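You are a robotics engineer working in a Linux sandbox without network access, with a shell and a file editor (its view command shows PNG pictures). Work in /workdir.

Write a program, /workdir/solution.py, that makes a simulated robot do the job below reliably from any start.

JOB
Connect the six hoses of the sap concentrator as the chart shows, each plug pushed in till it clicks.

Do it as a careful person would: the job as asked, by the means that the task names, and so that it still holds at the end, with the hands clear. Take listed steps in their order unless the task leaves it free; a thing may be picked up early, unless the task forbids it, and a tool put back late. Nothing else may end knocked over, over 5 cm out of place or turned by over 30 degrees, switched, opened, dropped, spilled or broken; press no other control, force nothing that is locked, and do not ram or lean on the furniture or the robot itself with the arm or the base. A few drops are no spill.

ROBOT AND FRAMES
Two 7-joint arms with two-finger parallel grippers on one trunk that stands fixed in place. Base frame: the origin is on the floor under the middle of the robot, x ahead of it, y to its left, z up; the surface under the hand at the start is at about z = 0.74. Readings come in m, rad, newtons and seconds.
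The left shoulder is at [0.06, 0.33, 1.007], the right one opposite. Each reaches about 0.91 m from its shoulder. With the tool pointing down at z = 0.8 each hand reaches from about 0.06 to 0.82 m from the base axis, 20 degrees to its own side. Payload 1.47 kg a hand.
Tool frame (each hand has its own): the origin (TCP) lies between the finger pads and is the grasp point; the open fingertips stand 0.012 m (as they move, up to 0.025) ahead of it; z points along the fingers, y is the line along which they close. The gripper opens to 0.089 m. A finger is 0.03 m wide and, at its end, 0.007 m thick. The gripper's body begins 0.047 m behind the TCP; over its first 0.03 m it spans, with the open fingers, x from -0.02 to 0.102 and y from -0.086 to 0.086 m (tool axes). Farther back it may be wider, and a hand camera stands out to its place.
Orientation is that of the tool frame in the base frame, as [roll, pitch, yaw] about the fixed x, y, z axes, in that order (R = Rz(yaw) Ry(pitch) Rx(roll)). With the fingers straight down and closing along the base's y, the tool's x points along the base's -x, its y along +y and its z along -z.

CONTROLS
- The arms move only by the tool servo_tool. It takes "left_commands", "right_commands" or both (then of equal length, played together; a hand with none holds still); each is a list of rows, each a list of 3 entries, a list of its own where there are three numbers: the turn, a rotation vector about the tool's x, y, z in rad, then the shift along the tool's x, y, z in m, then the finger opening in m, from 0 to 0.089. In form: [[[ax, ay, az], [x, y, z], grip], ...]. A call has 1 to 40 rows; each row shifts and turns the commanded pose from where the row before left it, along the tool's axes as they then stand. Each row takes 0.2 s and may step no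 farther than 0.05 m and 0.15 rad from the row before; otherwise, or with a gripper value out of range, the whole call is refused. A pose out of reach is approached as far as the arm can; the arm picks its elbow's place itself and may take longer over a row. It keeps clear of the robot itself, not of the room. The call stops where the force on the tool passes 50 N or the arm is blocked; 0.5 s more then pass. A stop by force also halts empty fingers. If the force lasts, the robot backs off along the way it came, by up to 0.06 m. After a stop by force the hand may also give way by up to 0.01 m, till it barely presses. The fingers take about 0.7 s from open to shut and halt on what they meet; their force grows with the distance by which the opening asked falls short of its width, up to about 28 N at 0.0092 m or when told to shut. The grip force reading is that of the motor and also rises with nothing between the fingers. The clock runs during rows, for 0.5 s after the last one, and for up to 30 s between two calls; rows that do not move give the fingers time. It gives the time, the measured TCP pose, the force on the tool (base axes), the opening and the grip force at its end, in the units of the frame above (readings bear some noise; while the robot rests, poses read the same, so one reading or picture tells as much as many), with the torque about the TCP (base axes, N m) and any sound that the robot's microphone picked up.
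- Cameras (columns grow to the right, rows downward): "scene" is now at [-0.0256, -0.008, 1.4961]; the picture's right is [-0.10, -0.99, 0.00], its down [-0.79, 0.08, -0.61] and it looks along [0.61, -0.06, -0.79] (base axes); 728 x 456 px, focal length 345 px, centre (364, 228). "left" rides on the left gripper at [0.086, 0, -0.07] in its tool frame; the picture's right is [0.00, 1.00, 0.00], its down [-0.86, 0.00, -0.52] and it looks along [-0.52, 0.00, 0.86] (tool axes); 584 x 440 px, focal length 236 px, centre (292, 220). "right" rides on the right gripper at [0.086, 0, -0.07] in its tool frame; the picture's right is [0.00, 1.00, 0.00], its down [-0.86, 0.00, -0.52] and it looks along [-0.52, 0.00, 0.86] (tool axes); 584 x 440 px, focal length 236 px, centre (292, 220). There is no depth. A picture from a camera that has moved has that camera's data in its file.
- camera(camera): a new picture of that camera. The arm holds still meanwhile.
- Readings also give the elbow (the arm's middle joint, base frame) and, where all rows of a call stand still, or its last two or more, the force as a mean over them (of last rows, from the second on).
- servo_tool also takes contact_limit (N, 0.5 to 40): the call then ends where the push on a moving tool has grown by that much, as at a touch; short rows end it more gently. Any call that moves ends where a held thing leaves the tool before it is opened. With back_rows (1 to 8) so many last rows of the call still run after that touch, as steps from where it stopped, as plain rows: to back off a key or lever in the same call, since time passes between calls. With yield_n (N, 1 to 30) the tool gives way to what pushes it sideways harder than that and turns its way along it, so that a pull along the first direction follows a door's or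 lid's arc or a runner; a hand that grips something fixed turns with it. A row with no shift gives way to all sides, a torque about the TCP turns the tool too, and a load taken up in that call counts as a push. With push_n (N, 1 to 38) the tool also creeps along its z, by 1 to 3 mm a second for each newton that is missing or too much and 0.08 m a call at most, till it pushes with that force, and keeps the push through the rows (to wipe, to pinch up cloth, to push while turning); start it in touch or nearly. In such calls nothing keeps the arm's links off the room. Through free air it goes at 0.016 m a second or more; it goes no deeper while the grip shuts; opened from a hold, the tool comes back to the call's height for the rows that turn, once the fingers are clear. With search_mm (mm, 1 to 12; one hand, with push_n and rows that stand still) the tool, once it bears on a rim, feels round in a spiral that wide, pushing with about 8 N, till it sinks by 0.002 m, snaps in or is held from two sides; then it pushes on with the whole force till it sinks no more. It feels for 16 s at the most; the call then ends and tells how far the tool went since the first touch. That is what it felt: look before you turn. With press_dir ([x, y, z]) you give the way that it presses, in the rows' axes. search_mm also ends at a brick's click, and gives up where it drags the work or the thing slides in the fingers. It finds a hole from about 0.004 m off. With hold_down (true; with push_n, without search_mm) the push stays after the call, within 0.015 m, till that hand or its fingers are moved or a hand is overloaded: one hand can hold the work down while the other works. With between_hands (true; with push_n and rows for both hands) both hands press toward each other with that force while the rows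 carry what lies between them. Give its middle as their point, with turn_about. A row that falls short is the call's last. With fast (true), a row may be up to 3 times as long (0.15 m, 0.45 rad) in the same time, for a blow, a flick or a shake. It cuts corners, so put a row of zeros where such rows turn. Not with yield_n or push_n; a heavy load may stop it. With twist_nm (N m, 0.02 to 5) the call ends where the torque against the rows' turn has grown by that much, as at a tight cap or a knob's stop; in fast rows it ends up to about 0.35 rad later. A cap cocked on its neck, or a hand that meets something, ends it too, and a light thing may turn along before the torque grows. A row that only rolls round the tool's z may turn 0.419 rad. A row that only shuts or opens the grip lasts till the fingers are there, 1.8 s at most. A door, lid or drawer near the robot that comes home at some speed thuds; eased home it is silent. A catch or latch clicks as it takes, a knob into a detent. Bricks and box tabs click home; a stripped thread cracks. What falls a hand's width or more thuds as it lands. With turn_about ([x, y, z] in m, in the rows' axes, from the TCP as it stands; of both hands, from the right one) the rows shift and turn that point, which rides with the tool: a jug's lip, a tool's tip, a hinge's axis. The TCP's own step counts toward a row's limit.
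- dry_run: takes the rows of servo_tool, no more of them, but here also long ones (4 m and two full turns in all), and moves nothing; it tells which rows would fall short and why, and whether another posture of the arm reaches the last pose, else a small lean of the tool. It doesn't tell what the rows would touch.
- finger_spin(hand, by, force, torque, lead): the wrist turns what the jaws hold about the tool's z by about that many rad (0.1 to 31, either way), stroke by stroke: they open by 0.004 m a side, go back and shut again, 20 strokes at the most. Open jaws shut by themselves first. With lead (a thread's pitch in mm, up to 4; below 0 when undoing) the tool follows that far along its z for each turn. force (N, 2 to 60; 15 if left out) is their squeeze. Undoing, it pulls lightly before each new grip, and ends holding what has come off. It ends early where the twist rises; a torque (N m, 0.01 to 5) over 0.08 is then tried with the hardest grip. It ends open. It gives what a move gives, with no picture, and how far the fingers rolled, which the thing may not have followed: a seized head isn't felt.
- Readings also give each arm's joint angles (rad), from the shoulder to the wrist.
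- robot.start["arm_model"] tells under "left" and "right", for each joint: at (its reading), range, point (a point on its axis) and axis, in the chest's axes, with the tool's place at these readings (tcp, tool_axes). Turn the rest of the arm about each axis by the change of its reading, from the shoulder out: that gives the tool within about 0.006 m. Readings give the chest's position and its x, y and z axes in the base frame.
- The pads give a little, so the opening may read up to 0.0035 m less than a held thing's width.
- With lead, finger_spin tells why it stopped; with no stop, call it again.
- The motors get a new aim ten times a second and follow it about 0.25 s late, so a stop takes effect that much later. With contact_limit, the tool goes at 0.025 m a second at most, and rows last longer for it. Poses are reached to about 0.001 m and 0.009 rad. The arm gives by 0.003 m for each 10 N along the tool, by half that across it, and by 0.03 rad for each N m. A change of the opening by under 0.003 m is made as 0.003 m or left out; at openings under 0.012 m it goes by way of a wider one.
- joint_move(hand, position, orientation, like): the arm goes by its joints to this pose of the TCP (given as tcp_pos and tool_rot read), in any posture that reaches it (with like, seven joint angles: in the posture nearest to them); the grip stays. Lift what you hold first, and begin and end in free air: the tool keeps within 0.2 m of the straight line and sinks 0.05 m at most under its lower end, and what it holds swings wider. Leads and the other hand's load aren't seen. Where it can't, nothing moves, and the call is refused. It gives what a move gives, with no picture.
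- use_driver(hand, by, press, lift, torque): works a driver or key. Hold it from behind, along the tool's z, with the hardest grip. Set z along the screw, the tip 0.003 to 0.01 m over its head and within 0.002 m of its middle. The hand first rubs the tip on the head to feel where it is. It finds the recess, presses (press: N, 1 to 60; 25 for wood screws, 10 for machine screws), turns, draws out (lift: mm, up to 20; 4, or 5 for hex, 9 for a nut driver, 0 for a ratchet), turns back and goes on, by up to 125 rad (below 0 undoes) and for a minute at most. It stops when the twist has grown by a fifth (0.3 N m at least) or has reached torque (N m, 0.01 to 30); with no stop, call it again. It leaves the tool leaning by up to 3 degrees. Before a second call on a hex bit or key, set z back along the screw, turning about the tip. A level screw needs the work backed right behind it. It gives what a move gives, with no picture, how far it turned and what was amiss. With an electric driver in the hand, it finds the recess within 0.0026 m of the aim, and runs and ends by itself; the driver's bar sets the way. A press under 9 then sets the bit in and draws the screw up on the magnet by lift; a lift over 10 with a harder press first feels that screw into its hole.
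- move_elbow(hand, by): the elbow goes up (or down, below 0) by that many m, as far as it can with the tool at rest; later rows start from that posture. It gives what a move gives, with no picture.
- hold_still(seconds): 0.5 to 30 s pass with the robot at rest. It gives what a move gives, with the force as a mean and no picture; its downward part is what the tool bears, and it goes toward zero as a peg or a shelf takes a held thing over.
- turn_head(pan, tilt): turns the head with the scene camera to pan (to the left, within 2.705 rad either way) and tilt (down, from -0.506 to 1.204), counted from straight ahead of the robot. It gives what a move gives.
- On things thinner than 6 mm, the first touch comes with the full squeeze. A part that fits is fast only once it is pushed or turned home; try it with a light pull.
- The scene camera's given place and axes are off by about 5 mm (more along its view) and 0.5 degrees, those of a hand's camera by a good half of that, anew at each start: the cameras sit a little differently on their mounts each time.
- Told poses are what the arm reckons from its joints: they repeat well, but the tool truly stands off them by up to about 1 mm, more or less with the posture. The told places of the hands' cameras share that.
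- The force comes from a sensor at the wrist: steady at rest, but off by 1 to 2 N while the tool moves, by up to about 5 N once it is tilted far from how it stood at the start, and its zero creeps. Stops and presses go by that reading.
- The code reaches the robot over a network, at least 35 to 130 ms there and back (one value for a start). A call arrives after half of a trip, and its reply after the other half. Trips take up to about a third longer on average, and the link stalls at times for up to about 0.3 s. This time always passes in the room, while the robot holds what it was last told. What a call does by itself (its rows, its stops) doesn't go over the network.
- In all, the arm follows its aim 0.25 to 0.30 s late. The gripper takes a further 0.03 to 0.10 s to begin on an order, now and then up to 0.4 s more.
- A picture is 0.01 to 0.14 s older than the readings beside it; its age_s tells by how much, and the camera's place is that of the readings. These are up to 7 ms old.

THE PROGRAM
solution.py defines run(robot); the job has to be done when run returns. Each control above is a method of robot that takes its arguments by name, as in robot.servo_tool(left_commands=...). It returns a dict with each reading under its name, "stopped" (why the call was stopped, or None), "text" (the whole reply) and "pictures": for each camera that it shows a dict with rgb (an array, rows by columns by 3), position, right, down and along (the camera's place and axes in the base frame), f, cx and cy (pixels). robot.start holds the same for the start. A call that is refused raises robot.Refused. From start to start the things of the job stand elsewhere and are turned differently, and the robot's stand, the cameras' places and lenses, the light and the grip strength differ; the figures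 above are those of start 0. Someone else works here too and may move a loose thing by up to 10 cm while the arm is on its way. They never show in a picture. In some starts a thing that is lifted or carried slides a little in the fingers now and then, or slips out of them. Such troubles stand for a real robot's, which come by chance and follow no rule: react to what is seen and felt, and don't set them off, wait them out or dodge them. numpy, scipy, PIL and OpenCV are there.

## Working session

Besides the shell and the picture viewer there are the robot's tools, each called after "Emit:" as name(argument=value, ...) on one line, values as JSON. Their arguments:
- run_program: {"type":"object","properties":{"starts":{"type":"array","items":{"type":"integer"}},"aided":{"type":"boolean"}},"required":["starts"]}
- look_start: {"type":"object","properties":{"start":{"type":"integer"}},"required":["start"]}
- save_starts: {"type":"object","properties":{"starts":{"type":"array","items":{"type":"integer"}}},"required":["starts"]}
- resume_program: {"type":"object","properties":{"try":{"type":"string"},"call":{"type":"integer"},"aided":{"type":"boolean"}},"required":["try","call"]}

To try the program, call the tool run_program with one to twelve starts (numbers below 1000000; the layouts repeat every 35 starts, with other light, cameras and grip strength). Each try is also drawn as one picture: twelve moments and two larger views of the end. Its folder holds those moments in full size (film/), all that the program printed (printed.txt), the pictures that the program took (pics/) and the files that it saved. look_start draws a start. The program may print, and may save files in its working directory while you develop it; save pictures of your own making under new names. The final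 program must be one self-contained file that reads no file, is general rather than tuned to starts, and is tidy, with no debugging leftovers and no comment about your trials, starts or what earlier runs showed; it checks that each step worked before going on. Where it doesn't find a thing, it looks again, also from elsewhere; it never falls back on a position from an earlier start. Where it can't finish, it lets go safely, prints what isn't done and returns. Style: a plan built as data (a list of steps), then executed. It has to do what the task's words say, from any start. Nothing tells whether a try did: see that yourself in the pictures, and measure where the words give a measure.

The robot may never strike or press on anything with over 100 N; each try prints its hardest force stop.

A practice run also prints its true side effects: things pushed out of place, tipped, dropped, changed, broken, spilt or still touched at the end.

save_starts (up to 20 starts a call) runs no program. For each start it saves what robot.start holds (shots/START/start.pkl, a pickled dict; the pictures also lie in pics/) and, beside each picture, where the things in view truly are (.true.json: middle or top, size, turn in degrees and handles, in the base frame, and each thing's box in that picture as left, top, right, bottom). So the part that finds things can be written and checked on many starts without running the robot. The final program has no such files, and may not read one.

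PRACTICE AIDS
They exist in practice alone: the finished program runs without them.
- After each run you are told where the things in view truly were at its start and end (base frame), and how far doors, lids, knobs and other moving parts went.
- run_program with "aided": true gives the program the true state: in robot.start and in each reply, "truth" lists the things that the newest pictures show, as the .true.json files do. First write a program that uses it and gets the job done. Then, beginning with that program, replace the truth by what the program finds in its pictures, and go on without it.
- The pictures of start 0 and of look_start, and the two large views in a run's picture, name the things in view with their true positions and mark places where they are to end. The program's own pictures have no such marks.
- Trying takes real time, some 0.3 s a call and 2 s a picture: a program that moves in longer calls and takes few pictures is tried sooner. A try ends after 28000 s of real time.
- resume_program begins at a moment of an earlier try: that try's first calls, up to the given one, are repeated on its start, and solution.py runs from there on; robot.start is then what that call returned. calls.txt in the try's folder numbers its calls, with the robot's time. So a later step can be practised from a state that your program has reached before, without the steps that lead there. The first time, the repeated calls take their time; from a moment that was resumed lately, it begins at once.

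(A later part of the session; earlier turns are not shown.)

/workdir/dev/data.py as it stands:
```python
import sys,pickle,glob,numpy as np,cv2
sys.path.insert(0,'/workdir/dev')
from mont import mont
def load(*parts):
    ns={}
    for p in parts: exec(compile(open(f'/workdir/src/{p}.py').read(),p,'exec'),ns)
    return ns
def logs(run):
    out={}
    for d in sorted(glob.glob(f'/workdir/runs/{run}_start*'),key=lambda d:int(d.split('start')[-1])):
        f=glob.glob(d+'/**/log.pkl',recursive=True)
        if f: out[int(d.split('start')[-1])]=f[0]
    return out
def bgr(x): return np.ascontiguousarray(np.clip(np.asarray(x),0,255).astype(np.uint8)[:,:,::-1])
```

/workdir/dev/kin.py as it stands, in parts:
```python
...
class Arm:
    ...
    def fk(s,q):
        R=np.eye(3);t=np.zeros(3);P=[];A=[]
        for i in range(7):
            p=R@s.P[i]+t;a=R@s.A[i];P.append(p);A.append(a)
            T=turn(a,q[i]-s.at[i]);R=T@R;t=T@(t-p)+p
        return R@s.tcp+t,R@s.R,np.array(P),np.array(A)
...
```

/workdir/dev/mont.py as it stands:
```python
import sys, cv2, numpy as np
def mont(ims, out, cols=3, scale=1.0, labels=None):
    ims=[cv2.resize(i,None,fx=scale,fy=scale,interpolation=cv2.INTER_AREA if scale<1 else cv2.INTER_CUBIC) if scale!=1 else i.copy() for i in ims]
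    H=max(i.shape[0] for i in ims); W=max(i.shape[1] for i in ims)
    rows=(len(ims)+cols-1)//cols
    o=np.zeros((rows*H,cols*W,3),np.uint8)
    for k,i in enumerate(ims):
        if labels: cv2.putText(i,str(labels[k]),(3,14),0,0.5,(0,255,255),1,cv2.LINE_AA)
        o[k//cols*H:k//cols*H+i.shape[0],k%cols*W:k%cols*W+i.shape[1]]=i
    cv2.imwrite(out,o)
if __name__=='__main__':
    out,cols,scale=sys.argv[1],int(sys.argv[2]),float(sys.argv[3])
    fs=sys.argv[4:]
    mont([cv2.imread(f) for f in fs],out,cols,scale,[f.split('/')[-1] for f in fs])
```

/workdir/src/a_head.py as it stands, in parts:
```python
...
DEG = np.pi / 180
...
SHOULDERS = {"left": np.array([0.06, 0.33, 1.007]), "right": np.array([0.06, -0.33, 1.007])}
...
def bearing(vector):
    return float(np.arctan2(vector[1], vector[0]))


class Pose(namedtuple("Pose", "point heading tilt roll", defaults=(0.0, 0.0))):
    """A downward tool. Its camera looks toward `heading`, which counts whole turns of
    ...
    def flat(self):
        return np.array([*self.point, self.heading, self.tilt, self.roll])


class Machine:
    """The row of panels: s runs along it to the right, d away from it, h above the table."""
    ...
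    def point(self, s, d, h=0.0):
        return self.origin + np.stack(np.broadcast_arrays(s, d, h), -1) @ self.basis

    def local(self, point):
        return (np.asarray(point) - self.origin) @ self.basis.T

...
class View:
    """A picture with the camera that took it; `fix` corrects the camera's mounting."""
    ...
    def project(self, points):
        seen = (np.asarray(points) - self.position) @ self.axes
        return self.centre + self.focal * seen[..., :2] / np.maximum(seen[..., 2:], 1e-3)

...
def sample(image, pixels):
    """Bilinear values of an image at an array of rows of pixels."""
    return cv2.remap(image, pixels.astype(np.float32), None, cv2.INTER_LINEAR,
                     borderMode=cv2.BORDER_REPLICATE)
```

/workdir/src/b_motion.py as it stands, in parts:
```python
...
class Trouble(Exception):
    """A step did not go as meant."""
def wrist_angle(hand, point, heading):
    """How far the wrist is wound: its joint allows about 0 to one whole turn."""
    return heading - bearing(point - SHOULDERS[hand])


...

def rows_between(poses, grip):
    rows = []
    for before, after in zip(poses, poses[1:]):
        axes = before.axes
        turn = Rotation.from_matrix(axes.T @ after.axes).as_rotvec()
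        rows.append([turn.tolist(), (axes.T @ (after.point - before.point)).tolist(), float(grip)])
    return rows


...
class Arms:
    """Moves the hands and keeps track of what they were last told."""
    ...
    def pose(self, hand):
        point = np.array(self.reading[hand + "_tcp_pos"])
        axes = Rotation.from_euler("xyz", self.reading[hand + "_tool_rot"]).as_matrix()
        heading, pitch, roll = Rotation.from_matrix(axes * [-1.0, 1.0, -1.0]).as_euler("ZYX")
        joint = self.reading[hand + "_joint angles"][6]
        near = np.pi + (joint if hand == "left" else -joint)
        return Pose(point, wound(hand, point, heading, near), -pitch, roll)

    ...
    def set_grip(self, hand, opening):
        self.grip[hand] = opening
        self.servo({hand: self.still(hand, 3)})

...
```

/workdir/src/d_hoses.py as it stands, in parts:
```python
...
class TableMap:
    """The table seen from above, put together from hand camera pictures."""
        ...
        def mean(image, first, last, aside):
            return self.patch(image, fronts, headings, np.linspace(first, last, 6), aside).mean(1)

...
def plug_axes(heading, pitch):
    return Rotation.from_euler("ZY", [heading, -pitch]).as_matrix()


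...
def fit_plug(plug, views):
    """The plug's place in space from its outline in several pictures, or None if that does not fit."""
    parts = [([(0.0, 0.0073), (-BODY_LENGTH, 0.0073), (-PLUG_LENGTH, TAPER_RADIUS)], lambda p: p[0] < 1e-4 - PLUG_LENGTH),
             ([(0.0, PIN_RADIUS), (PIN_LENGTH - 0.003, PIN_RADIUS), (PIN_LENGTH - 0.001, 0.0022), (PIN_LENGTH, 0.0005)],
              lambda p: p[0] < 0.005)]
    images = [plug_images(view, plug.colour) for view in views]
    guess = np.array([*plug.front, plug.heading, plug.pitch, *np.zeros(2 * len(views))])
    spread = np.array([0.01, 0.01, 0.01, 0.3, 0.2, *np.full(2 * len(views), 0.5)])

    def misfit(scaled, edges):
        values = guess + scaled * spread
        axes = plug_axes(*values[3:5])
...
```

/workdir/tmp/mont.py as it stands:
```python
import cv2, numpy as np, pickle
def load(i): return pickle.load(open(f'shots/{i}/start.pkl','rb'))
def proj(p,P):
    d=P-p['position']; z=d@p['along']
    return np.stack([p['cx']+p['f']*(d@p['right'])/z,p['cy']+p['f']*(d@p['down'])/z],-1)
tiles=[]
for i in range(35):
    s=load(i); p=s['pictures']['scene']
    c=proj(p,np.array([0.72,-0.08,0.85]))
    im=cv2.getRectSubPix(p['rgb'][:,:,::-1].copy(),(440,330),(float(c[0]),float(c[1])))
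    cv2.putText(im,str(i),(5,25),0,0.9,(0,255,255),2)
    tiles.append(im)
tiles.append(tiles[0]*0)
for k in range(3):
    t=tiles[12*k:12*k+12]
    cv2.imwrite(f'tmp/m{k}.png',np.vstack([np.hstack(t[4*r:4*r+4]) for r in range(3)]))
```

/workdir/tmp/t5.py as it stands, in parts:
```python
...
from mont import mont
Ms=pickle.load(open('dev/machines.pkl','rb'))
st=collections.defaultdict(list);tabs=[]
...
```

View /workdir/start0/pics/000_scene.png

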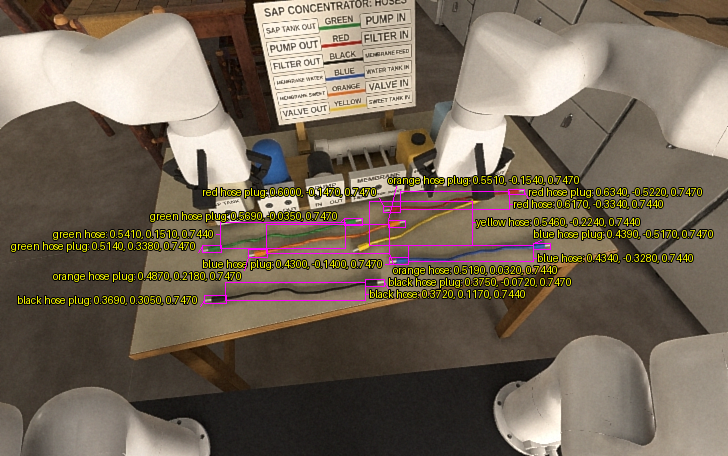

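```bash
cd /workdir; python tmp/o4.py; python - <<'E'
import sys; sys.path.insert(0,'dev')
from data import *
L=pickle.load(open(logs('011')[0],'rb'))
for t in L[1]['truth']: print(t)
E
```

```text
0 black nofit 0.4834710743801653
0 l blue sc 1.7 e0 [0.78 1.07] e [-0.09  0.49 -2.29] pitch 11.3 90 q 0.67 [ 0.37 -0.17  0.1   0.19] 0.2s
0 black nofit 0.5126050420168067
0 r blue sc 1.74 e0 [-0.04  0.64] e [-1.46 -0.19  0.51] pitch -8.4 90 q 0.76 [ 0.04  1.   -0.24  1.38] 0.2s
1 l black sc 1.7 e0 [-0.56  0.5 ] e [-0.73 -0.53 -2.32] pitch 12.8 90 q 0.80 [-0.23  0.59 -0.07 -0.02] 0.1s
1 l green sc 1.76 e0 [-0.93  0.33] e [ 0.03 -0.42 -2.4 ] pitch 11.2 90 q 0.75 [-0.28  0.65 -0.59  0.21] 0.1s
1 r green sc 1.7 e0 [-1.29 -1.44] e [-0.87 -0.3  -3.13] pitch 12.1 90 q 0.71 [-0.18  0.68 -0.29  0.53] 0.2s
1 r black sc 1.54 e0 [-0.37 -1.48] e [-0.73 -0.72 -2.62] pitch 11.2 90 q 0.67 [-0.39  0.69 -0.36  0.71] 0.1s
4 l black sc 1.61 e0 [-1.12  1.35] e [-0.82  0.23 -2.49] pitch 11.7 90 q 0.81 [-0.18  0.6   0.01  0.31] 0.1s
4 l blue sc 1.76 e0 [0.19 0.12] e [ 0.22 -0.63 -3.3 ] pitch 11.5 90 q 0.80 [-0.13  0.41 -0.2   0.65] 0.2s
4 r black sc 1.56 e0 [-2.38 -0.02] e [-1.1   0.87 -3.93] pitch 12.2 90 q 0.72 [-0.11  0.88 -0.16  0.6 ] 0.1s
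4 r blue sc 1.78 e0 [-1.24  1.18] e [-0.97  0.32 -3.69] pitch 11.6 90 q 0.83 [ 0.09  0.64 -0.01  0.71] 0.1s
6 l black sc 1.64 e0 [-1.39  0.79] e [-0.74  1.53 -2.47] pitch 8.2 90 q 0.70 [-0.12  0.62 -1.2   0.07] 0.2s
6 l blue sc 1.75 e0 [-2.04  2.75] e [-1.94  2.04 -1.34] pitch 8.4 90 q 0.73 [-0.52  0.79 -1.12  0.62] 0.2s
6 r black sc 1.72 e0 [-1.22 -0.17] e [-1.62  0.55 -3.18] pitch 11.7 90 q 0.80 [-0.11  0.63 -0.03  0.43] 0.1s
6 r red sc 1.73 e0 [-1.06 -1.  ] e [-1.27 -0.3  -3.82] pitch 12.5 90 q 0.78 [-0.09  0.52 -0.15  0.06] 0.1s
9 l black sc 1.66 e0 [-2.15  0.22] e [-1.03 -0.88 -1.71] pitch 11.1 90 q 0.76 [-0.21  0.61  0.02  0.5 ] 0.1s
9 l blue sc 1.68 e0 [-1.46  1.49] e [-1.08  0.15 -1.76] pitch 11.6 90 q 0.79 [-0.12  0.66 -0.12  0.45] 0.2s
9 r blue sc 1.62 e0 [-1.14  0.89] e [-0.56 -0.05 -1.88] pitch 11.4 90 q 0.76 [-0.14  0.01 -0.22 -0.09] 0.2s
9 r blue sc 1.75 e0 [-0.98 -0.86] e [-0.82 -0.56 -2.31] pitch 14.9 90 q 0.72 [ 0.43 -1.66 -0.01 -1.64] 0.4s
12 l red sc 1.72 e0 [-1.72  1.  ] e [-1.72  0.31 -3.19] pitch 12.6 90 q 0.71 [-0.13  0.78 -0.61  0.18] 0.2s
12 l blue sc 1.78 e0 [-0.75  1.34] e [-1.4   0.81 -2.72] pitch 12.1 90 q 0.80 [ 0.1   0.8  -0.19  0.3 ] 0.2s
12 r green sc 1.77 e0 [-0.99  0.14] e [-0.32 -0.3  -3.43] pitch 15.2 90 q 0.70 [-0.04 -1.24 -0.64 -1.01] 0.2s
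12 r blue sc 1.8 e0 [-1.81  1.21] e [-1.77  0.97 -2.46] pitch 12.0 90 q 0.81 [0.19 0.89 0.02 0.8 ] 0.1s
16 l black sc 1.55 e0 [-1.09  1.87] e [-0.94  1.33 -1.85] pitch 11.8 90 q 0.69 [-0.28 -0.01 -0.79 -0.53] 0.2s
16 l green sc 1.78 e0 [-1.46  0.42] e [-0.78 -0.16 -3.18] pitch 8.3 86 q 0.76 [-0.15  0.8  -1.06  0.51] 0.2s
16 r black sc 1.55 e0 [-3.11 -1.19] e [-2.22 -0.35 -2.34] pitch 8.0 86 q 0.62 [-0.52  0.15  0.31  0.16] 0.2s
16 r blue sc 1.77 e0 [-2.71 -0.04] e [-1.85 -0.01 -2.96] pitch 13.6 90 q 0.75 [ 0.11 -1.44 -0.04 -1.07] 0.3s
17 l black sc 1.67 e0 [-2.35  0.44] e [-1.76 -0.02 -3.4 ] pitch 10.7 90 q 0.79 [-0.22  0.56 -0.02  0.73] 0.1s
17 l orang sc 1.73 e0 [-2.1   0.01] e [-2.19 -0.26 -3.38] pitch 10.7 90 q 0.73 [ 0.04  0.5  -0.38  0.39] 0.2s
17 r orang sc 1.76 e0 [-1.8  -0.02] e [-1.44  0.67 -2.64] pitch 10.6 90 q 0.66 [-0.2   0.61  0.37  0.91] 0.2s
17 r black sc 1.69 e0 [-0.3 -0.1] e [-0.67  0.79 -3.18] pitch 11.5 90 q 0.77 [-0.18  0.43  0.03  0.57] 0.1s
31 l black sc 1.63 e0 [-1.57 -1.29] e [-0.78 -0.92 -3.25] pitch 14.8 90 q 0.70 [-0.39  0.71 -0.53  0.2 ] 0.1s
31 l black sc 1.71 e0 [-2.02 -0.7 ] e [-1.6  -0.92 -2.79] pitch 12.0 90 q 0.75 [-0.42  1.01 -0.29  0.69] 0.1s
31 r blue sc 1.76 e0 [-0.65  1.23] e [-1.08  0.3  -2.3 ] pitch 11.0 90 q 0.78 [-0.16  0.72 -0.14  0.85] 0.2s
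31 r red sc 1.75 e0 [ 0.28 -1.1 ] e [ 0.45 -0.07 -4.06] pitch 13.1 90 q 0.76 [ 0.11  0.6  -0.01  0.64] 0.2s
33 l black sc 1.76 e0 [-1.52 -0.23] e [-0.96  0.1  -3.59] pitch 10.9 90 q 0.77 [-0.48  0.48 -0.44  0.66] 0.1s
33 l blue sc 1.77 e0 [-1.57  0.75] e [-2.99  0.41 -0.96] pitch -8.7 90 q 0.80 [-0.54  0.9  -0.67  0.63] 0.2s
33 r red sc 1.77 e0 [-1.94  1.45] e [-1.55  0.95 -2.37] pitch 12.7 90 q 0.74 [-0.35  0.39 -1.07 -0.41] 0.2s
33 r green sc 1.75 e0 [-1.7  -0.74] e [-0.56 -0.7  -3.59] pitch 12.9 90 q 0.78 [-0.34  0.28 -0.15  0.38] 0.1s
34 l green sc 1.75 e0 [-1.76  0.83] e [-0.88  0.27 -2.1 ] pitch 10.6 90 q 0.76 [-0.26  0.75 -0.98  0.43] 0.2s
34 l black sc 1.58 e0 [-3.12  1.49] e [-1.64  0.7  -1.82] pitch 12.5 90 q 0.70 [-0.46  0.61 -1.09 -0.03] 0.2s
34 r black sc 1.45 e0 [-0.49 -0.52] e [-0.65  0.5  -2.18] pitch 10.8 90 q 0.72 [-0.08  0.67 -0.02  0.66] 0.1s
34 r blue sc 1.75 e0 [-0.98  0.89] e [-1.38  0.2  -1.86] pitch 11.3 90 q 0.82 [0.01 0.47 0.01 0.56] 0.2s
[-1.1   0.15 -2.61 10.67] [0.67 0.67 0.87 4.57]
{'name': 'green hose', 'centre': [0.541, 0.151, 0.744], 'corners': [[0.566, -0.014, 0.747], [0.517, 0.316, 0.747], [0.517, 0.316, 0.747], [0.566, -0.014, 0.747]], 'top_z': 0.747}
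{'name': 'green hose plug', 'centre': [0.514, 0.338, 0.747], 'size': [0.014, 0.014, 0.047], 'yaw': 10.0, 'tilt': 90, 'foot_top_z': [0.74, 0.754]}
{'name': 'green hose plug', 'centre': [0.569, -0.035, 0.747], 'size': [0.014, 0.014, 0.047], 'yaw': 9.0, 'tilt': 90, 'foot_top_z': [0.74, 0.754]}
{'name': 'red hose', 'centre': [0.617, -0.334, 0.744], 'corners': [[0.632, -0.501, 0.747], [0.602, -0.168, 0.747], [0.602, -0.168, 0.747], [0.632, -0.501, 0.747]], 'top_z': 0.747}
{'name': 'red hose plug', 'centre': [0.6, -0.147, 0.747], 'size': [0.014, 0.014, 0.047], 'yaw': 7.0, 'tilt': 90, 'foot_top_z': [0.74, 0.754]}
{'name': 'red hose plug', 'centre': [0.634, -0.522, 0.747], 'size': [0.014, 0.014, 0.047], 'yaw': 7.0, 'tilt': 90, 'foot_top_z': [0.74, 0.754]}
{'name': 'black hose', 'centre': [0.372, 0.117, 0.744], 'corners': [[0.369, 0.284, 0.747], [0.369, 0.284, 0.747], [0.375, -0.05, 0.747], [0.375, -0.05, 0.747]], 'top_z': 0.747}
{'name': 'black hose plug', 'centre': [0.369, 0.305, 0.747], 'size': [0.014, 0.014, 0.047], 'yaw': 2.0, 'tilt': 90, 'foot_top_z': [0.74, 0.754]}
{'name': 'black hose plug', 'centre': [0.375, -0.072, 0.747], 'size': [0.014, 0.014, 0.047], 'yaw': 2.0, 'tilt': 90, 'foot_top_z': [0.74, 0.754]}
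{'name': 'blue hose', 'centre': [0.434, -0.328, 0.744], 'corners': [[0.431, -0.161, 0.747], [0.431, -0.161, 0.747], [0.438, -0.495, 0.747], [0.438, -0.495, 0.747]], 'top_z': 0.747}
{'name': 'blue hose plug', 'centre': [0.43, -0.14, 0.747], 'size': [0.014, 0.014, 0.047], 'yaw': 3.0, 'tilt': 90, 'foot_top_z': [0.74, 0.754]}
{'name': 'blue hose plug', 'centre': [0.439, -0.517, 0.747], 'size': [0.014, 0.014, 0.047], 'yaw': 3.0, 'tilt': 90, 'foot_top_z': [0.74, 0.754]}
{'name': 'orange hose', 'centre': [0.519, 0.032, 0.744], 'corners': [[0.548, -0.133, 0.747], [0.491, 0.197, 0.747], [0.491, 0.197, 0.747], [0.548, -0.133, 0.747]], 'top_z': 0.747}
{'name': 'orange hose plug', 'centre': [0.487, 0.218, 0.747], 'size': [0.014, 0.014, 0.047], 'yaw': 12.0, 'tilt': 90, 'foot_top_z': [0.74, 0.754]}
{'name': 'orange hose plug', 'centre': [0.551, -0.154, 0.747], 'size': [0.014, 0.014, 0.047], 'yaw': 12.0, 'tilt': 90, 'foot_top_z': [0.74, 0.754]}
{'name': 'yellow hose', 'centre': [0.546, -0.224, 0.744], 'corners': [[0.605, -0.38, 0.747], [0.487, -0.068, 0.747], [0.487, -0.068, 0.747], [0.605, -0.38, 0.747]], 'top_z': 0.747}
```

```bash
cd /workdir; cat > tmp/o5.py <<'E'
import sys,time; sys.path.insert(0,'dev')
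from data import *
np.set_printoptions(precision=2,suppress=True,linewidth=200)
g=load('a_head','b_motion','c_machine','d_hoses'); g['CLEAR_ROWS']=0.3; globals().update(g)
cal=pickle.load(open('tmp/cal011.pkl','rb')); acc={}
a=np.arange(-0.05,0.03,0.0001); b=np.arange(-0.015,0.015,0.0001); A_,B_=np.meshgrid(a,b)
for st,f in logs('011').items():
    if st==26: continue
    L=pickle.load(open(f,'rb')); M=Machine(*cal[st][0]); E=(-0.218,0.97,0.308)
    for l1,l2 in zip(L,L[1:]):
        if not l1['tag'].startswith('look1'): continue
        V=[View(l['pic'],l['cam'],cal[st][1][l['cam']]) for l in (l1,l2)]; c=l1['tag'].split()[1]
        if c=='black': continue
        tr=min([t for t in l1['truth'] if t['name']==c+' hose plug'],key=lambda t:np.linalg.norm(t['centre']-V[0].position))
        s,d,_=M.local(tr['centre']); W=(s-0.12,s+0.12,d-0.12,d+0.12)
        T=TableMap(M,E,V[:1],W,0.0008); p=T.plugs[c][0]
        ax=plug_axes(p.heading,0)
        P=p.front+A_[...,None]*ax[:,0]+B_[...,None]*ax[:,1]
        im=sample(V[0].rgb/V[0].table_colour,V[0].project(P))
        acc.setdefault(c,[]).append(im)
        if st==0: print(((V[0].position-p.front)@ax), ((V[1].position-p.front)@ax))
ims=[]
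for c in acc:
    m=np.mean(acc[c],0); im=bgr(m*150)
    for k in range(-50,30,5): x=int((k/1000+0.05)/0.0001); cv2.line(im,(x,0),(x,20 if k%10 else 40),(255,255,255)); 
    for k in (-7,-3,3,7): y=int((k/1000+0.015)/0.0001); cv2.line(im,(760,y),(800,y),(255,255,255))
    ims.append(im); print(c,len(acc[c]))
mont(ims,'tmp/m0.png',2)
E
python tmp/o5.py
```

```text
[-0.04 -0.    0.14] [-0.12 -0.    0.1 ]
[-0.04 -0.    0.15] [-0.12 -0.    0.11]
blue 14
green 6
red 4
orange 2
```

View /workdir/tmp/m0.png

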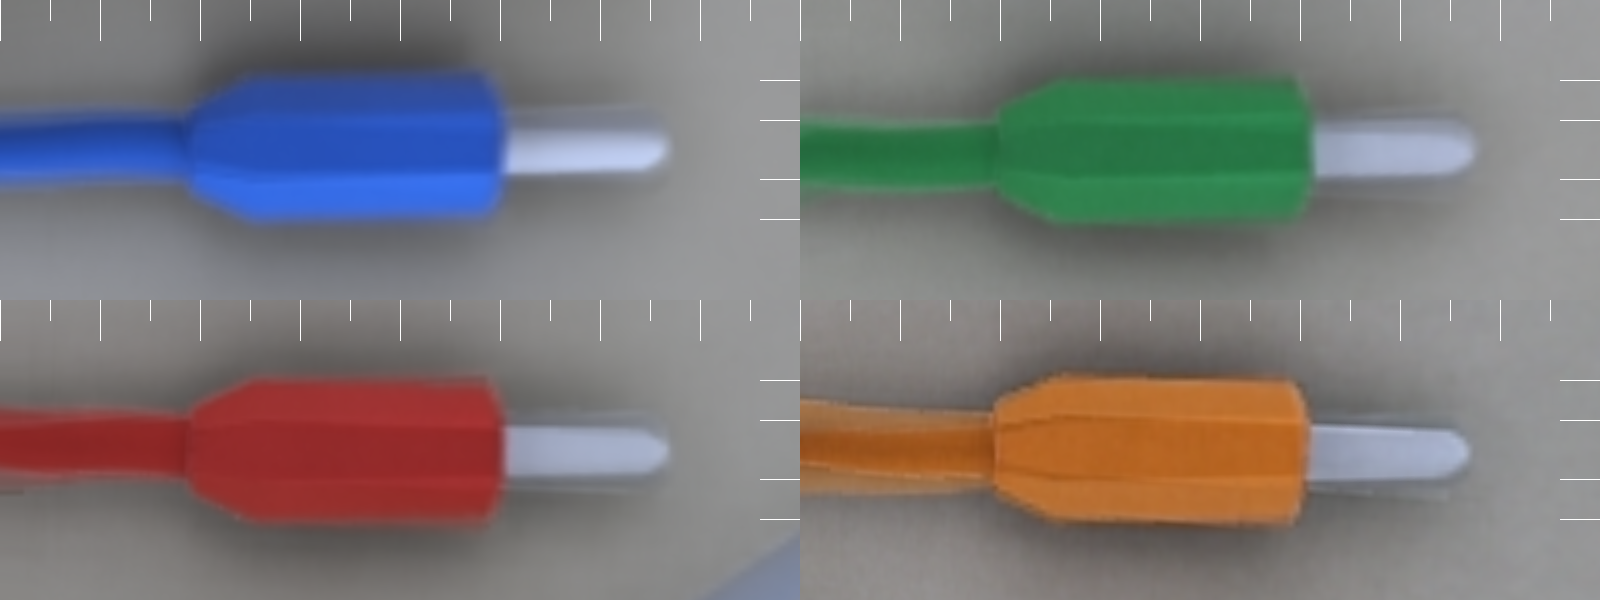

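```bash
cd /workdir; sed -i 's/^PIN_LENGTH, PIN_RADIUS = .*/PIN_LENGTH, PIN_RADIUS = 0.017, 0.0037/; s/^BODY_LENGTH, BODY_RADIUS = .*/BODY_LENGTH, BODY_RADIUS = 0.024, 0.007/; s/^PLUG_LENGTH, TAPER_RADIUS = .*/PLUG_LENGTH, TAPER_RADIUS = 0.030, 0.004/' src/a_head.py
sed -i 's/(PIN_LENGTH - 0.003, PIN_RADIUS), (PIN_LENGTH - 0.001, 0.0022), (PIN_LENGTH, 0.0005)/(PIN_LENGTH - 0.0035, PIN_RADIUS), (PIN_LENGTH - 0.001, 0.0023), (PIN_LENGTH, 0.0005)/' src/d_hoses.py
sed -i 's/0.0085/0.0065/g' tmp/o4.py; python tmp/o4.py | tail -22
```

```text
12 r blue sc 1.8 e0 [0.3  1.21] e [-0.58  0.95 -0.56] pitch 4.0 90 q 0.91 [ 0.05 -0.26 -0.3  -0.06] 0.1s
16 l black sc 1.55 e0 [1.03 1.96] e [ 0.12  1.14 -0.45] pitch 3.1 90 q 0.79 [-0.46 -0.44 -0.86 -0.27] 0.2s
16 l green sc 1.78 e0 [0.6  0.51] e [ 0.31 -0.03 -1.28] pitch 0.5 86 q 0.81 [-0.31 -0.37 -0.74 -0.18] 0.2s
16 r black sc 1.55 e0 [-1.08 -1.13] e [-1.5  -0.13 -0.38] pitch -4.5 86 q 0.77 [-0.67 -0.59 -0.09 -0.1 ] 0.1s
16 r blue sc 1.77 e0 [-0.57 -0.25] e [-0.88  0.31 -1.45] pitch -1.6 90 q 0.82 [-0.29 -0.97 -0.07 -0.15] 0.2s
17 l black sc 1.67 e0 [-0.31  0.49] e [-0.66  0.03 -1.67] pitch 0.5 90 q 0.85 [-0.39 -0.52 -0.26 -0.02] 0.1s
17 l orang sc 1.73 e0 [-0.06  0.1 ] e [-0.76 -0.19 -2.5 ] pitch 6.3 90 q 0.77 [ 0.43 -0.52 -0.39 -0.29] 0.2s
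17 r orang sc 1.76 e0 [ 0.25 -0.01] e [-0.48  0.69 -1.13] pitch 0.5 90 q 0.74 [-0.08 -0.42  0.21 -0.03] 0.2s
17 r black sc 1.69 e0 [ 1.8  -0.08] e [ 0.24  0.84 -1.24] pitch 1.3 90 q 0.84 [-0.27 -0.66 -0.06 -0.08] 0.2s
31 l black sc 1.63 e0 [ 0.64 -1.28] e [ 0.01 -0.84 -0.93] pitch -0.5 90 q 0.78 [-0.67 -0.22 -0.69 -0.1 ] 0.1s
31 l black sc 1.71 e0 [ 0.1  -0.63] e [-0.86 -0.87 -0.69] pitch -2.5 90 q 0.83 [-0.76 -0.03 -0.59  0.04] 0.2s
31 r blue sc 1.76 e0 [1.48 1.19] e [-0.16  0.28 -0.49] pitch 0.3 90 q 0.89 [-0.38 -0.41 -0.37 -0.  ] 0.2s
31 r red sc 1.75 e0 [ 2.47 -1.21] e [ 1.75 -0.1  -1.99] pitch 1.3 90 q 0.84 [-0.11 -0.16 -0.15  0.03] 0.1s
33 l black sc 1.76 e0 [ 0.67 -0.28] e [ 0.13  0.07 -1.62] pitch -0.5 90 q 0.83 [-0.69 -0.52 -0.67  0.  ] 0.1s
33 l blue sc 1.77 e0 [0.47 0.76] e [-0.41  0.43 -1.86] pitch -0.2 90 q 0.90 [-0.36 -0.27 -0.53  0.06] 0.2s
33 r red sc 1.77 e0 [0.27 1.45] e [-0.57  0.94 -0.74] pitch 3.0 90 q 0.82 [-0.5  -0.71 -1.21 -0.01] 0.1s
33 r green sc 1.75 e0 [ 0.55 -0.72] e [ 0.4  -0.67 -1.35] pitch -0.8 90 q 0.88 [-0.62 -0.72 -0.4  -0.23] 0.1s
34 l green sc 1.75 e0 [0.24 0.87] e [ 0.22  0.29 -0.69] pitch 3.6 90 q 0.88 [-0.32 -0.31 -1.04 -0.05] 0.1s
34 l black sc 1.58 e0 [-1.14  1.51] e [-0.69  0.73  0.01] pitch 3.5 90 q 0.80 [-0.62 -0.42 -1.37 -0.76] 0.1s
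34 r black sc 1.45 e0 [ 1.49 -0.51] e [ 0.08  0.54 -0.2 ] pitch 0.3 90 q 0.76 [-0.19 -0.44 -0.24 -0.21] 0.1s
34 r blue sc 1.75 e0 [1.02 0.9 ] e [-0.42  0.21 -0.3 ] pitch 1.2 90 q 0.89 [-0.16 -0.62 -0.21 -0.3 ] 0.2s
[-0.06  0.19 -0.93  0.8 ] [0.67 0.64 0.64 2.29]
```

View /workdir/tmp/m0.png

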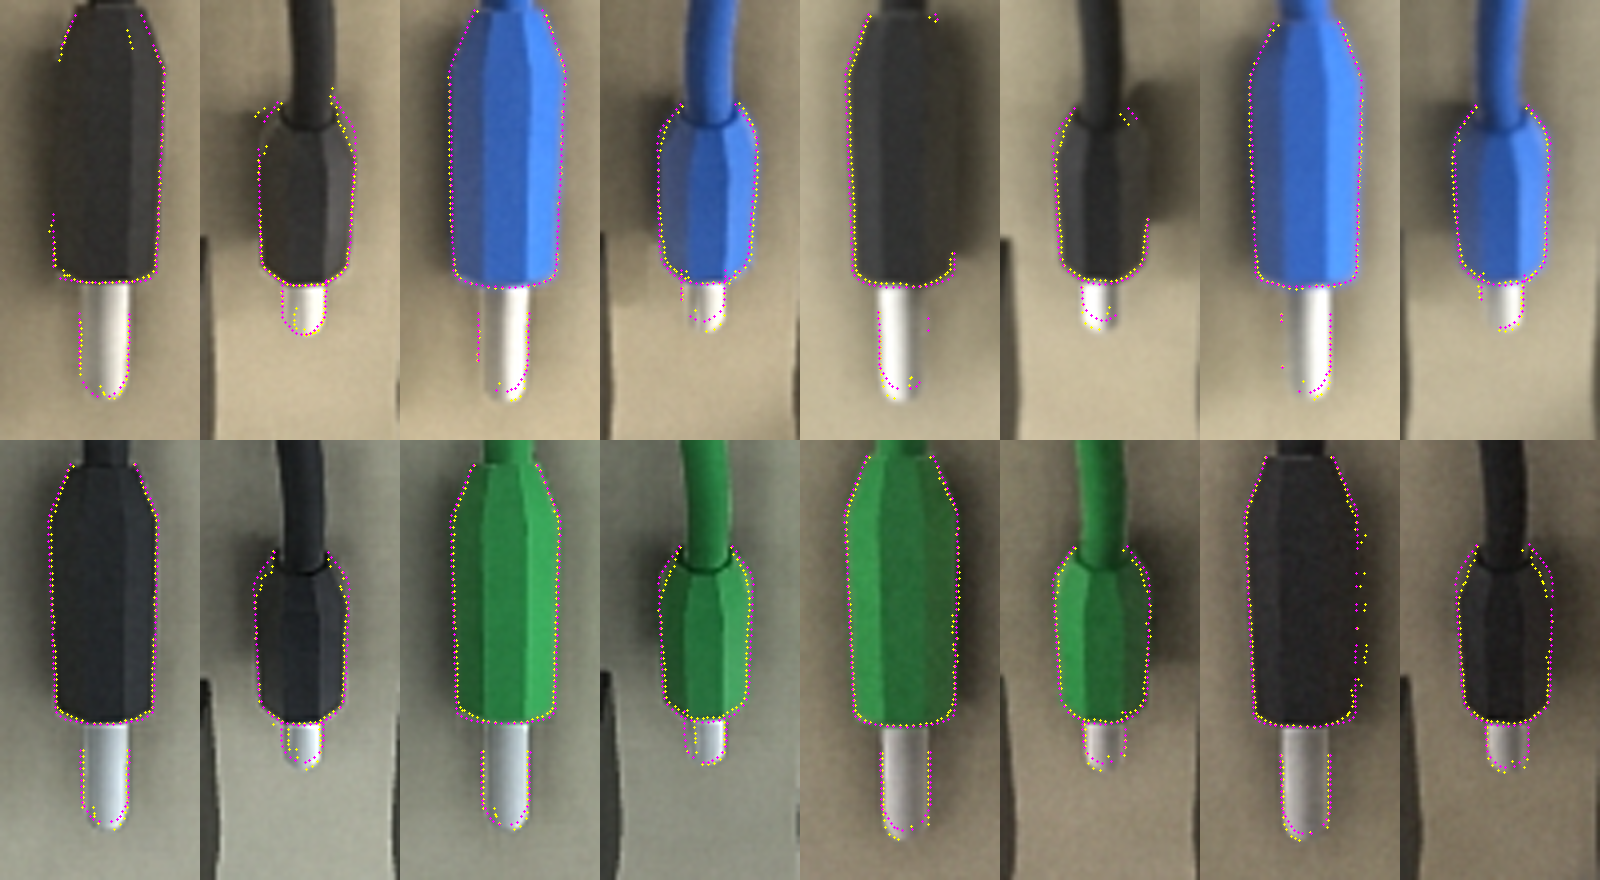

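```bash
cd /workdir; python - <<'E'
import sys; sys.path.insert(0,'dev')
from kin import *
import glob
np.set_printoptions(precision=4,suppress=True)
print({tuple(np.round(pickle.load(open(f,'rb'))['chest position'],3)) for f in glob.glob('shots/*/start.pkl')})
st=pickle.load(open('shots/0/start.pkl','rb'))
for h in('left','right'):
    a=Arm(st,h); print(a.lo,a.hi)
def posture(hand,point,heading):
    S=np.array([0.06,0.33 if hand=='left' else -0.33,1.007]); off=point-S; az=np.arctan2(off[1],off[0])
    out,up=np.hypot(*off[:2])-0.076,off[2]+0.247
    span=np.hypot(out,up); U,F=0.298,0.351
    bend=np.arccos(np.clip((span**2-U**2-F**2)/(2*U*F),-1,1))
    sh=np.arctan2(out,up)-np.arctan2(F*np.sin(bend),U+F*np.cos(bend))-np.radians(10.2)
    el=bend+np.radians(22.95)
    side=1 if hand=='left' else -1
    return [-side*az,sh,0,el,0,np.pi-sh-el,side*(heading-az-np.pi)]
for h in('left','right'):
    a=Arm(st,h)
    for p,hd in(([0.5,0.1,0.8],2.0),([0.3,-0.2,1.1],4.0)):
        q=posture(h,np.array(p),hd); t,R,_,_=a.fk(q); print(h,np.array(q),t,np.arctan2(-R[1,0],-R[0,0])%(2*np.pi),R[:,2])
E
cat >> src/b_motion.py <<'E'

    def swing(self, hand, pose):
        """Goes to a pose high over the table by the joints, with the elbow upright."""
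        try:
            self.reading = self.robot.joint_move(
                hand=hand, position=pose.point.tolist(), like=posture(hand, pose),
                orientation=Rotation.from_matrix(pose.axes).as_euler("xyz").tolist())
        except self.robot.Refused as refusal:
            raise Trouble(f"the {hand} arm finds no way: {refusal}") from None
        self.told[hand] = self.pose(hand)
        if self.reading["stopped"]:
            raise Trouble(self.reading["stopped"])
E
python - <<'E'
s=open('/workdir/src/b_motion.py').read()
s=s.replace('''def rows_between(''','''def posture(hand, pose):
    """Joint angles near this pose with the whole arm in one upright plane."""
    upper, fore = 0.298, 0.351
    offset = pose.point - SHOULDERS[hand]
    out, up = np.hypot(*offset[:2]) - 0.076, offset[2] + 0.247
    bend = np.arccos(np.clip((out ** 2 + up ** 2 - upper ** 2 - fore ** 2) / (2 * upper * fore), -1, 1))
    shoulder = np.arctan2(out, up) - np.arctan2(fore * np.sin(bend), upper + fore * np.cos(bend)) - 10 * DEG
    elbow = bend + 23 * DEG
    side = np.sign(SHOULDERS[hand][1])
    wrist = np.clip(wrist_angle(hand, pose.point, pose.heading) - np.pi, -3.0, 3.0)
    return [float(angle) for angle in
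            (-side * bearing(offset), shoulder, 0, elbow, 0, np.pi - shoulder - elbow, side * wrist)]


def rows_between(''',1)
open('/workdir/src/b_motion.py','w').write(s)
E
cat > dev/e7.py <<'E'

import pickle,time
def run(robot):
    arms=Arms(robot); log=[]
    def show(tag,h,p):
        print(tag,'t',arms.reading['t'],np.round((arms.pose(h).flat()-p.flat())*1000,1).tolist(),np.round(np.array(arms.reading[h+'_joint angles'])-posture(h,p),2).tolist())
    def sw(h,p):
        try: arms.swing(h,p)
        except Trouble as e: print('T',e)
        show('sw',h,p)
    sw('right',Pose(np.array([0.28,-0.6,1.05]),2.0))
    robot.turn_head(pan=0.3,tilt=0.5)
    P=np.array([0.40,0.12,1.17])
    for hd in (np.pi+0.3+1e-3,):
        sw('left',Pose(P,hd))
        for g in (0.089,0.024,0.0):
            arms.set_grip('left',g); log.append((robot.camera(camera='scene')['pictures']['scene'],arms.pose('left').flat(),g))
    sw('left',Pose(P,np.pi/2+0.3)); log.append((robot.camera(camera='scene')['pictures']['scene'],arms.pose('left').flat(),0))
    for p,w in (([0.4,0.3,1.09],2),([0.4,0.3,1.09],358),([0.45,0.0,1.05],40),([0.3,0.6,1.05],200),([0.58,0.2,1.05],-12),([0.22,0.3,1.05],90)):
        p=np.array(p); sw('left',Pose(p,w*DEG+bearing(p-SHOULDERS['left'])))
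    print(arms.reading['text'])
    pickle.dump(log,open('log.pkl','wb'))
E
cat src/a_head.py src/b_motion.py dev/e7.py > solution.py
```

```text
{(np.float64(0.0), np.float64(0.0), np.float64(1.007))}
[-3.0543 -2.0246 -3.0543 -0.0524 -3.0543 -1.6581 -3.0543] [3.0543 2.0595 3.0543 3.1591 3.0543 3.1067 3.0543]
[-3.0543 -2.0246 -3.0543 -0.0524 -3.0543 -1.6581 -3.0543] [3.0543 2.0595 3.0543 3.1591 3.0543 3.1067 3.0543]
left [ 0.4817  0.3362  0.      2.1326  0.      0.6728 -0.6599] [0.4997 0.1001 0.7999] 1.999975058443142 [-0.0002 -0.     -1.    ]
left [1.1456 0.4189 0.     1.1047 0.     1.618  2.004 ] [ 0.2998 -0.1999  1.1001] 3.9999733787737335 [-0.0001  0.0001 -1.    ]
right [0.7739 0.676  0.     1.5771 0.     0.8885 1.9155] [0.4998 0.0998 0.8001] 2.0001037599220526 [ 0.0001 -0.     -1.    ]
right [ 0.4964 -0.6858  0.      2.2504  0.      1.5771 -0.362 ] [ 0.3001 -0.2     1.0998] 4.000134775362121 [ 0.0001 -0.0001 -1.    ]
```

Emit:
run_program(starts=[0])

```text
start 0: the program ran to its end; ended at 47 s after 17 calls; force stops 0; side effects: none; picture: runs/012_start0/film.png
truly, at the start (base frame, m): green hose middle [0.541, 0.151, 0.744]; green hose plug middle [0.514, 0.338, 0.747], turned 10.0 degrees; green hose plug middle [0.569, -0.035, 0.747], turned 9.0 degrees; red hose middle [0.617, -0.334, 0.744]; red hose plug middle [0.6, -0.147, 0.747], turned 7.0 degrees; red hose plug middle [0.634, -0.522, 0.747], turned 7.0 degrees; black hose middle [0.372, 0.117, 0.744]; black hose plug middle [0.369, 0.305, 0.747], turned 2.0 degrees; black hose plug middle [0.375, -0.072, 0.747], turned 2.0 degrees; blue hose middle [0.434, -0.328, 0.744]; blue hose plug middle [0.43, -0.14, 0.747], turned 3.0 degrees; blue hose plug middle [0.439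, -0.517, 0.747], turned 3.0 degrees; orange hose middle [0.519, 0.032, 0.744]; orange hose plug middle [0.487, 0.218, 0.747], turned 12.0 degrees; orange hose plug middle [0.551, -0.154, 0.747], turned 12.0 degrees; yellow hose middle [0.546, -0.224, 0.744]
truly, at the end (base frame, m): green hose middle [0.541, 0.151, 0.744]; green hose plug middle [0.514, 0.338, 0.747], turned 10.0 degrees; green hose plug middle [0.569, -0.035, 0.747], turned 9.0 degrees; red hose middle [0.617, -0.334, 0.744]; red hose plug middle [0.6, -0.147, 0.747], turned 7.0 degrees; red hose plug middle [0.634, -0.522, 0.747], turned 7.0 degrees; black hose middle [0.372, 0.117, 0.744]; black hose plug middle [0.369, 0.305, 0.747], turned 2.0 degrees; black hose plug middle [0.375, -0.072, 0.747], turned 2.0 degrees; blue hose middle [0.434, -0.328, 0.744]; blue hose plug middle [0.43, -0.14, 0.747], turned 3.0 degrees; blue hose plug middle [0.439, -0.517, 0.747], turned 3.0 degrees; orange hose middle [0.519, 0.032, 0.744]; orange hose plug middle [0.487, 0.218, 0.747], turned 12.0 degrees; orange hose plug middle [0.551, -0.154, 0.747], turned 12.0 degrees; yellow hose middle [0.546, -0.224, 0.744]
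sw t 4.0 [-0.2, -0.3, -0.1, 3.6, 3.0, 0.4] [0.03, -0.0, -0.02, -0.01, -0.01, 0.01, 0.01]
sw t 9.9 [0.3, -0.2, 0.1, -3.0, -2.0, -1.6] [0.03, -0.0, -0.02, -0.0, -0.01, 0.0, 0.0]
sw t 17.3 [-0.1, 0.3, 0.1, -3.2, -2.0, -1.6] [0.0, -0.01, -0.0, 0.0, -0.0, 0.0, -0.0]
sw t 20.9 [0.1, 0.1, -0.2, 0.5, -0.0, -3.6] [0.14, -0.01, -0.1, -0.0, -0.04, 0.01, -0.06]
sw t 28.6 [0.0, 0.1, -0.3, -1.7, -0.0, -0.6] [-0.14, -0.01, 0.11, -0.0, 0.05, 0.01, 0.05]
sw t 35.5 [-0.1, -0.4, 0.2, 2.5, -2.0, -2.6] [-0.03, -0.0, 0.03, 0.0, 0.0, 0.0, 0.0]
sw t 39.5 [-0.5, 0.2, -0.3, -4.2, -0.0, 3.6] [0.03, -0.0, -0.03, 0.0, -0.01, 0.0, 0.0]
sw t 44.1 [0.2, -0.8, 0.0, -3.2, -2.0, 1.6] [-0.97, 0.24, 1.23, -0.02, -0.42, 0.08, -0.07]
sw t 46.7 [0.0, -0.1, 0.0, -0.9, 2.0, -0.4] [0.02, -0.0, -0.01, -0.0, -0.01, 0.01, 0.01]
t: 46.7
left_tcp_pos: [0.22, 0.2999, 1.05]
left_tool_rot: [3.142, 0.002, -1.757]
left_contact_force: [0.0, 0.1, 0.1]
left_ft_torque: [-0.01, 0.01, 0.0]
left_grip_width: 0.0
left_grasp_force: 22.0
left_joint angles: [0.202, -1.136, -0.007, 2.585, -0.007, 1.693, -1.559]
left_elbow: [-0.1792, 0.3801, 1.1779]
right_tcp_pos: [0.2798, -0.6, 1.0501]
right_tool_rot: [-3.142, 0.003, -1.14]
right_contact_force: [0.2, 0.1, 0.0]
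right_ft_torque: [-0.02, 0.05, -0.01]
right_grip_width: 0.0888
right_grasp_force: 0.0
right_joint angles: [-0.855, -0.442, -0.026, 2.227, -0.01, 1.36, 0.262]
right_elbow: [0.0081, -0.272, 1.2938]
chest position: [-0.0, 0.0, 1.007]
chest axes: [[1.0, 0.0001, 0.0], [-0.0001, 1.0, 0.0], [0.0, 0.0, 1.0]]
head pan, tilt: [0.3, 0.499]
```

```bash
cd /workdir; cat > tmp/h1.py <<'E'
import sys,time; sys.path.insert(0,'dev')
from data import *
g=load('a_head','b_motion'); globals().update(g)
L=pickle.load(open(logs('012')[0],'rb')); ims=[]
a=np.arange(-0.12,0.1201,0.0006); b=np.arange(0.30,-0.05,-0.0006); A,B=np.meshgrid(a,b)
for i,(pic,f,gr) in enumerate(L):
    v=View(pic,'scene'); P=Pose(f[:3],*f[3:]); ax=P.axes
    u=ax[:,1] if i<3 else ax[:,0]
    im=bgr(sample(v.rgb,v.project(P.point+A[...,None]*u-B[...,None]*ax[:,2])))
    for k in range(-100,101,20):
        x=int((k/1000+0.12)/0.0006)
        for z in range(-40,300,20): cv2.circle(im,(x,int((0.30-z/1000)/0.0006)),2 if k==0 or z==0 else 1,(0,255,0) if k==0 or z==0 else (0,0,255),-1)
    ims.append(im)
mont(ims,'tmp/m0.png',4)
E
python tmp/h1.py
```

```text
(no output)
```

View /workdir/tmp/m0.png

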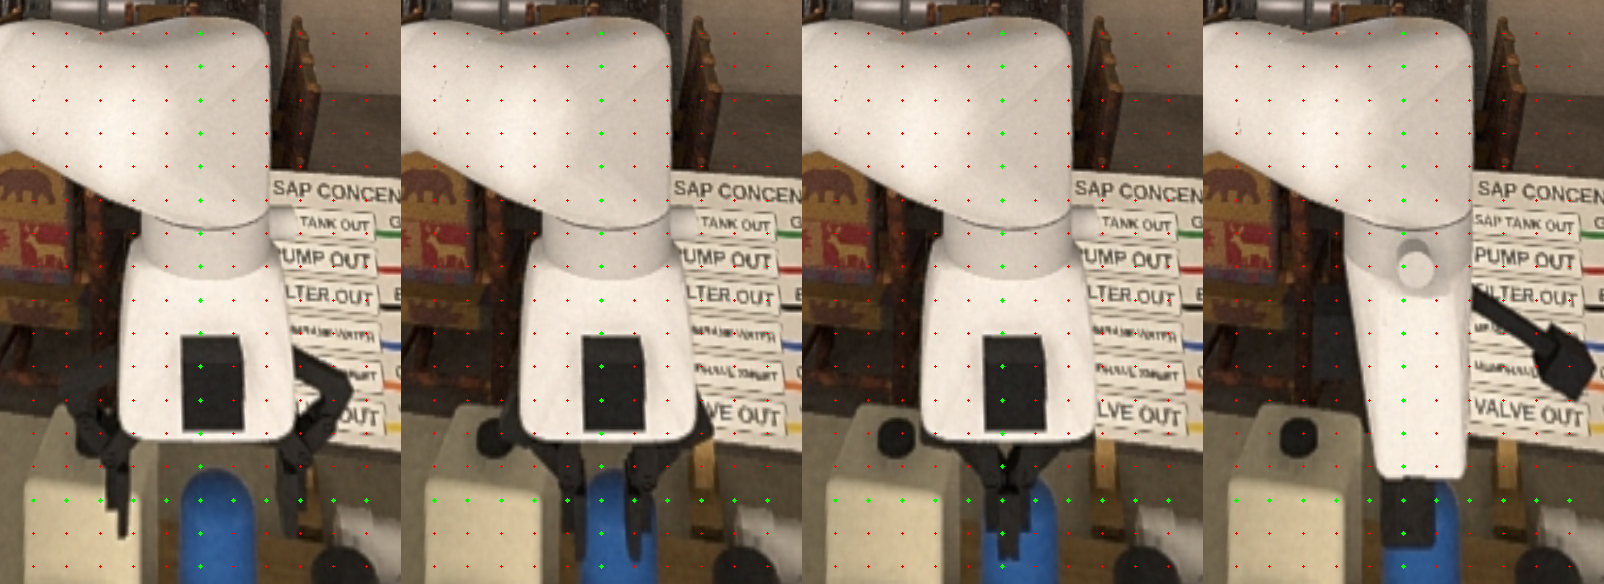

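```bash
cd /workdir; cat > tmp/l1.py <<'E'
import sys,time,json; sys.path.insert(0,'dev')
from data import *
g=load('a_head','b_motion','c_machine'); globals().update(g)
MM=pickle.load(open('dev/machines.pkl','rb')); print(type(MM), MM[0])
ims=[]
C={'green':(0,160,0),'red':(0,0,220),'black':(0,0,0),'blue':(230,80,0),'orange':(0,140,255),'yellow':(0,210,210)}
for st in range(35):
    if st not in MM: continue
    m=MM[st]
    tr=json.load(open(glob.glob(f'shots/{st}/pics/*scene.true.json')[0]))
    if isinstance(tr,dict): tr=[v for v in tr.values() if isinstance(v,list)][0]
    try: M=Machine(*np.ravel(m)[:3])
    except Exception: M=Machine(m[0][0],m[0][1],m[1])
    im=np.full((110,330,3),235,np.uint8); P=lambda p:tuple(int(x) for x in (M.local(p)[:2]+[0.22,0.06])*275)
    cv2.line(im,P(M.point(-.07,0)),P(M.point(.835,0)),(90,90,90),2); cv2.line(im,P(M.point(-.07,0.07)),P(M.point(.835,0.07)),(200,200,200),1)
    for t in tr:
        c=t['name'].split()[0]
        if t['name'].endswith('hose'):
            q=np.array(t['corners']); j=np.linalg.norm(q-q[0],axis=1).argmax(); cv2.line(im,P(q[0]),P(q[j]),C[c],2)
        else: cv2.circle(im,P(t['centre']),3,C[c],-1)
    cv2.putText(im,str(st),(3,14),0,0.5,(0,0,0)); cv2.rectangle(im,(0,0),(329,109),(0,0,0)); ims.append(im)
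mont(ims,'tmp/m0.png',5)
E
python tmp/l1.py
```

```text
<class 'dict'> (array([0.60015758, 0.28300163]), np.float64(0.12760941070763598))
```

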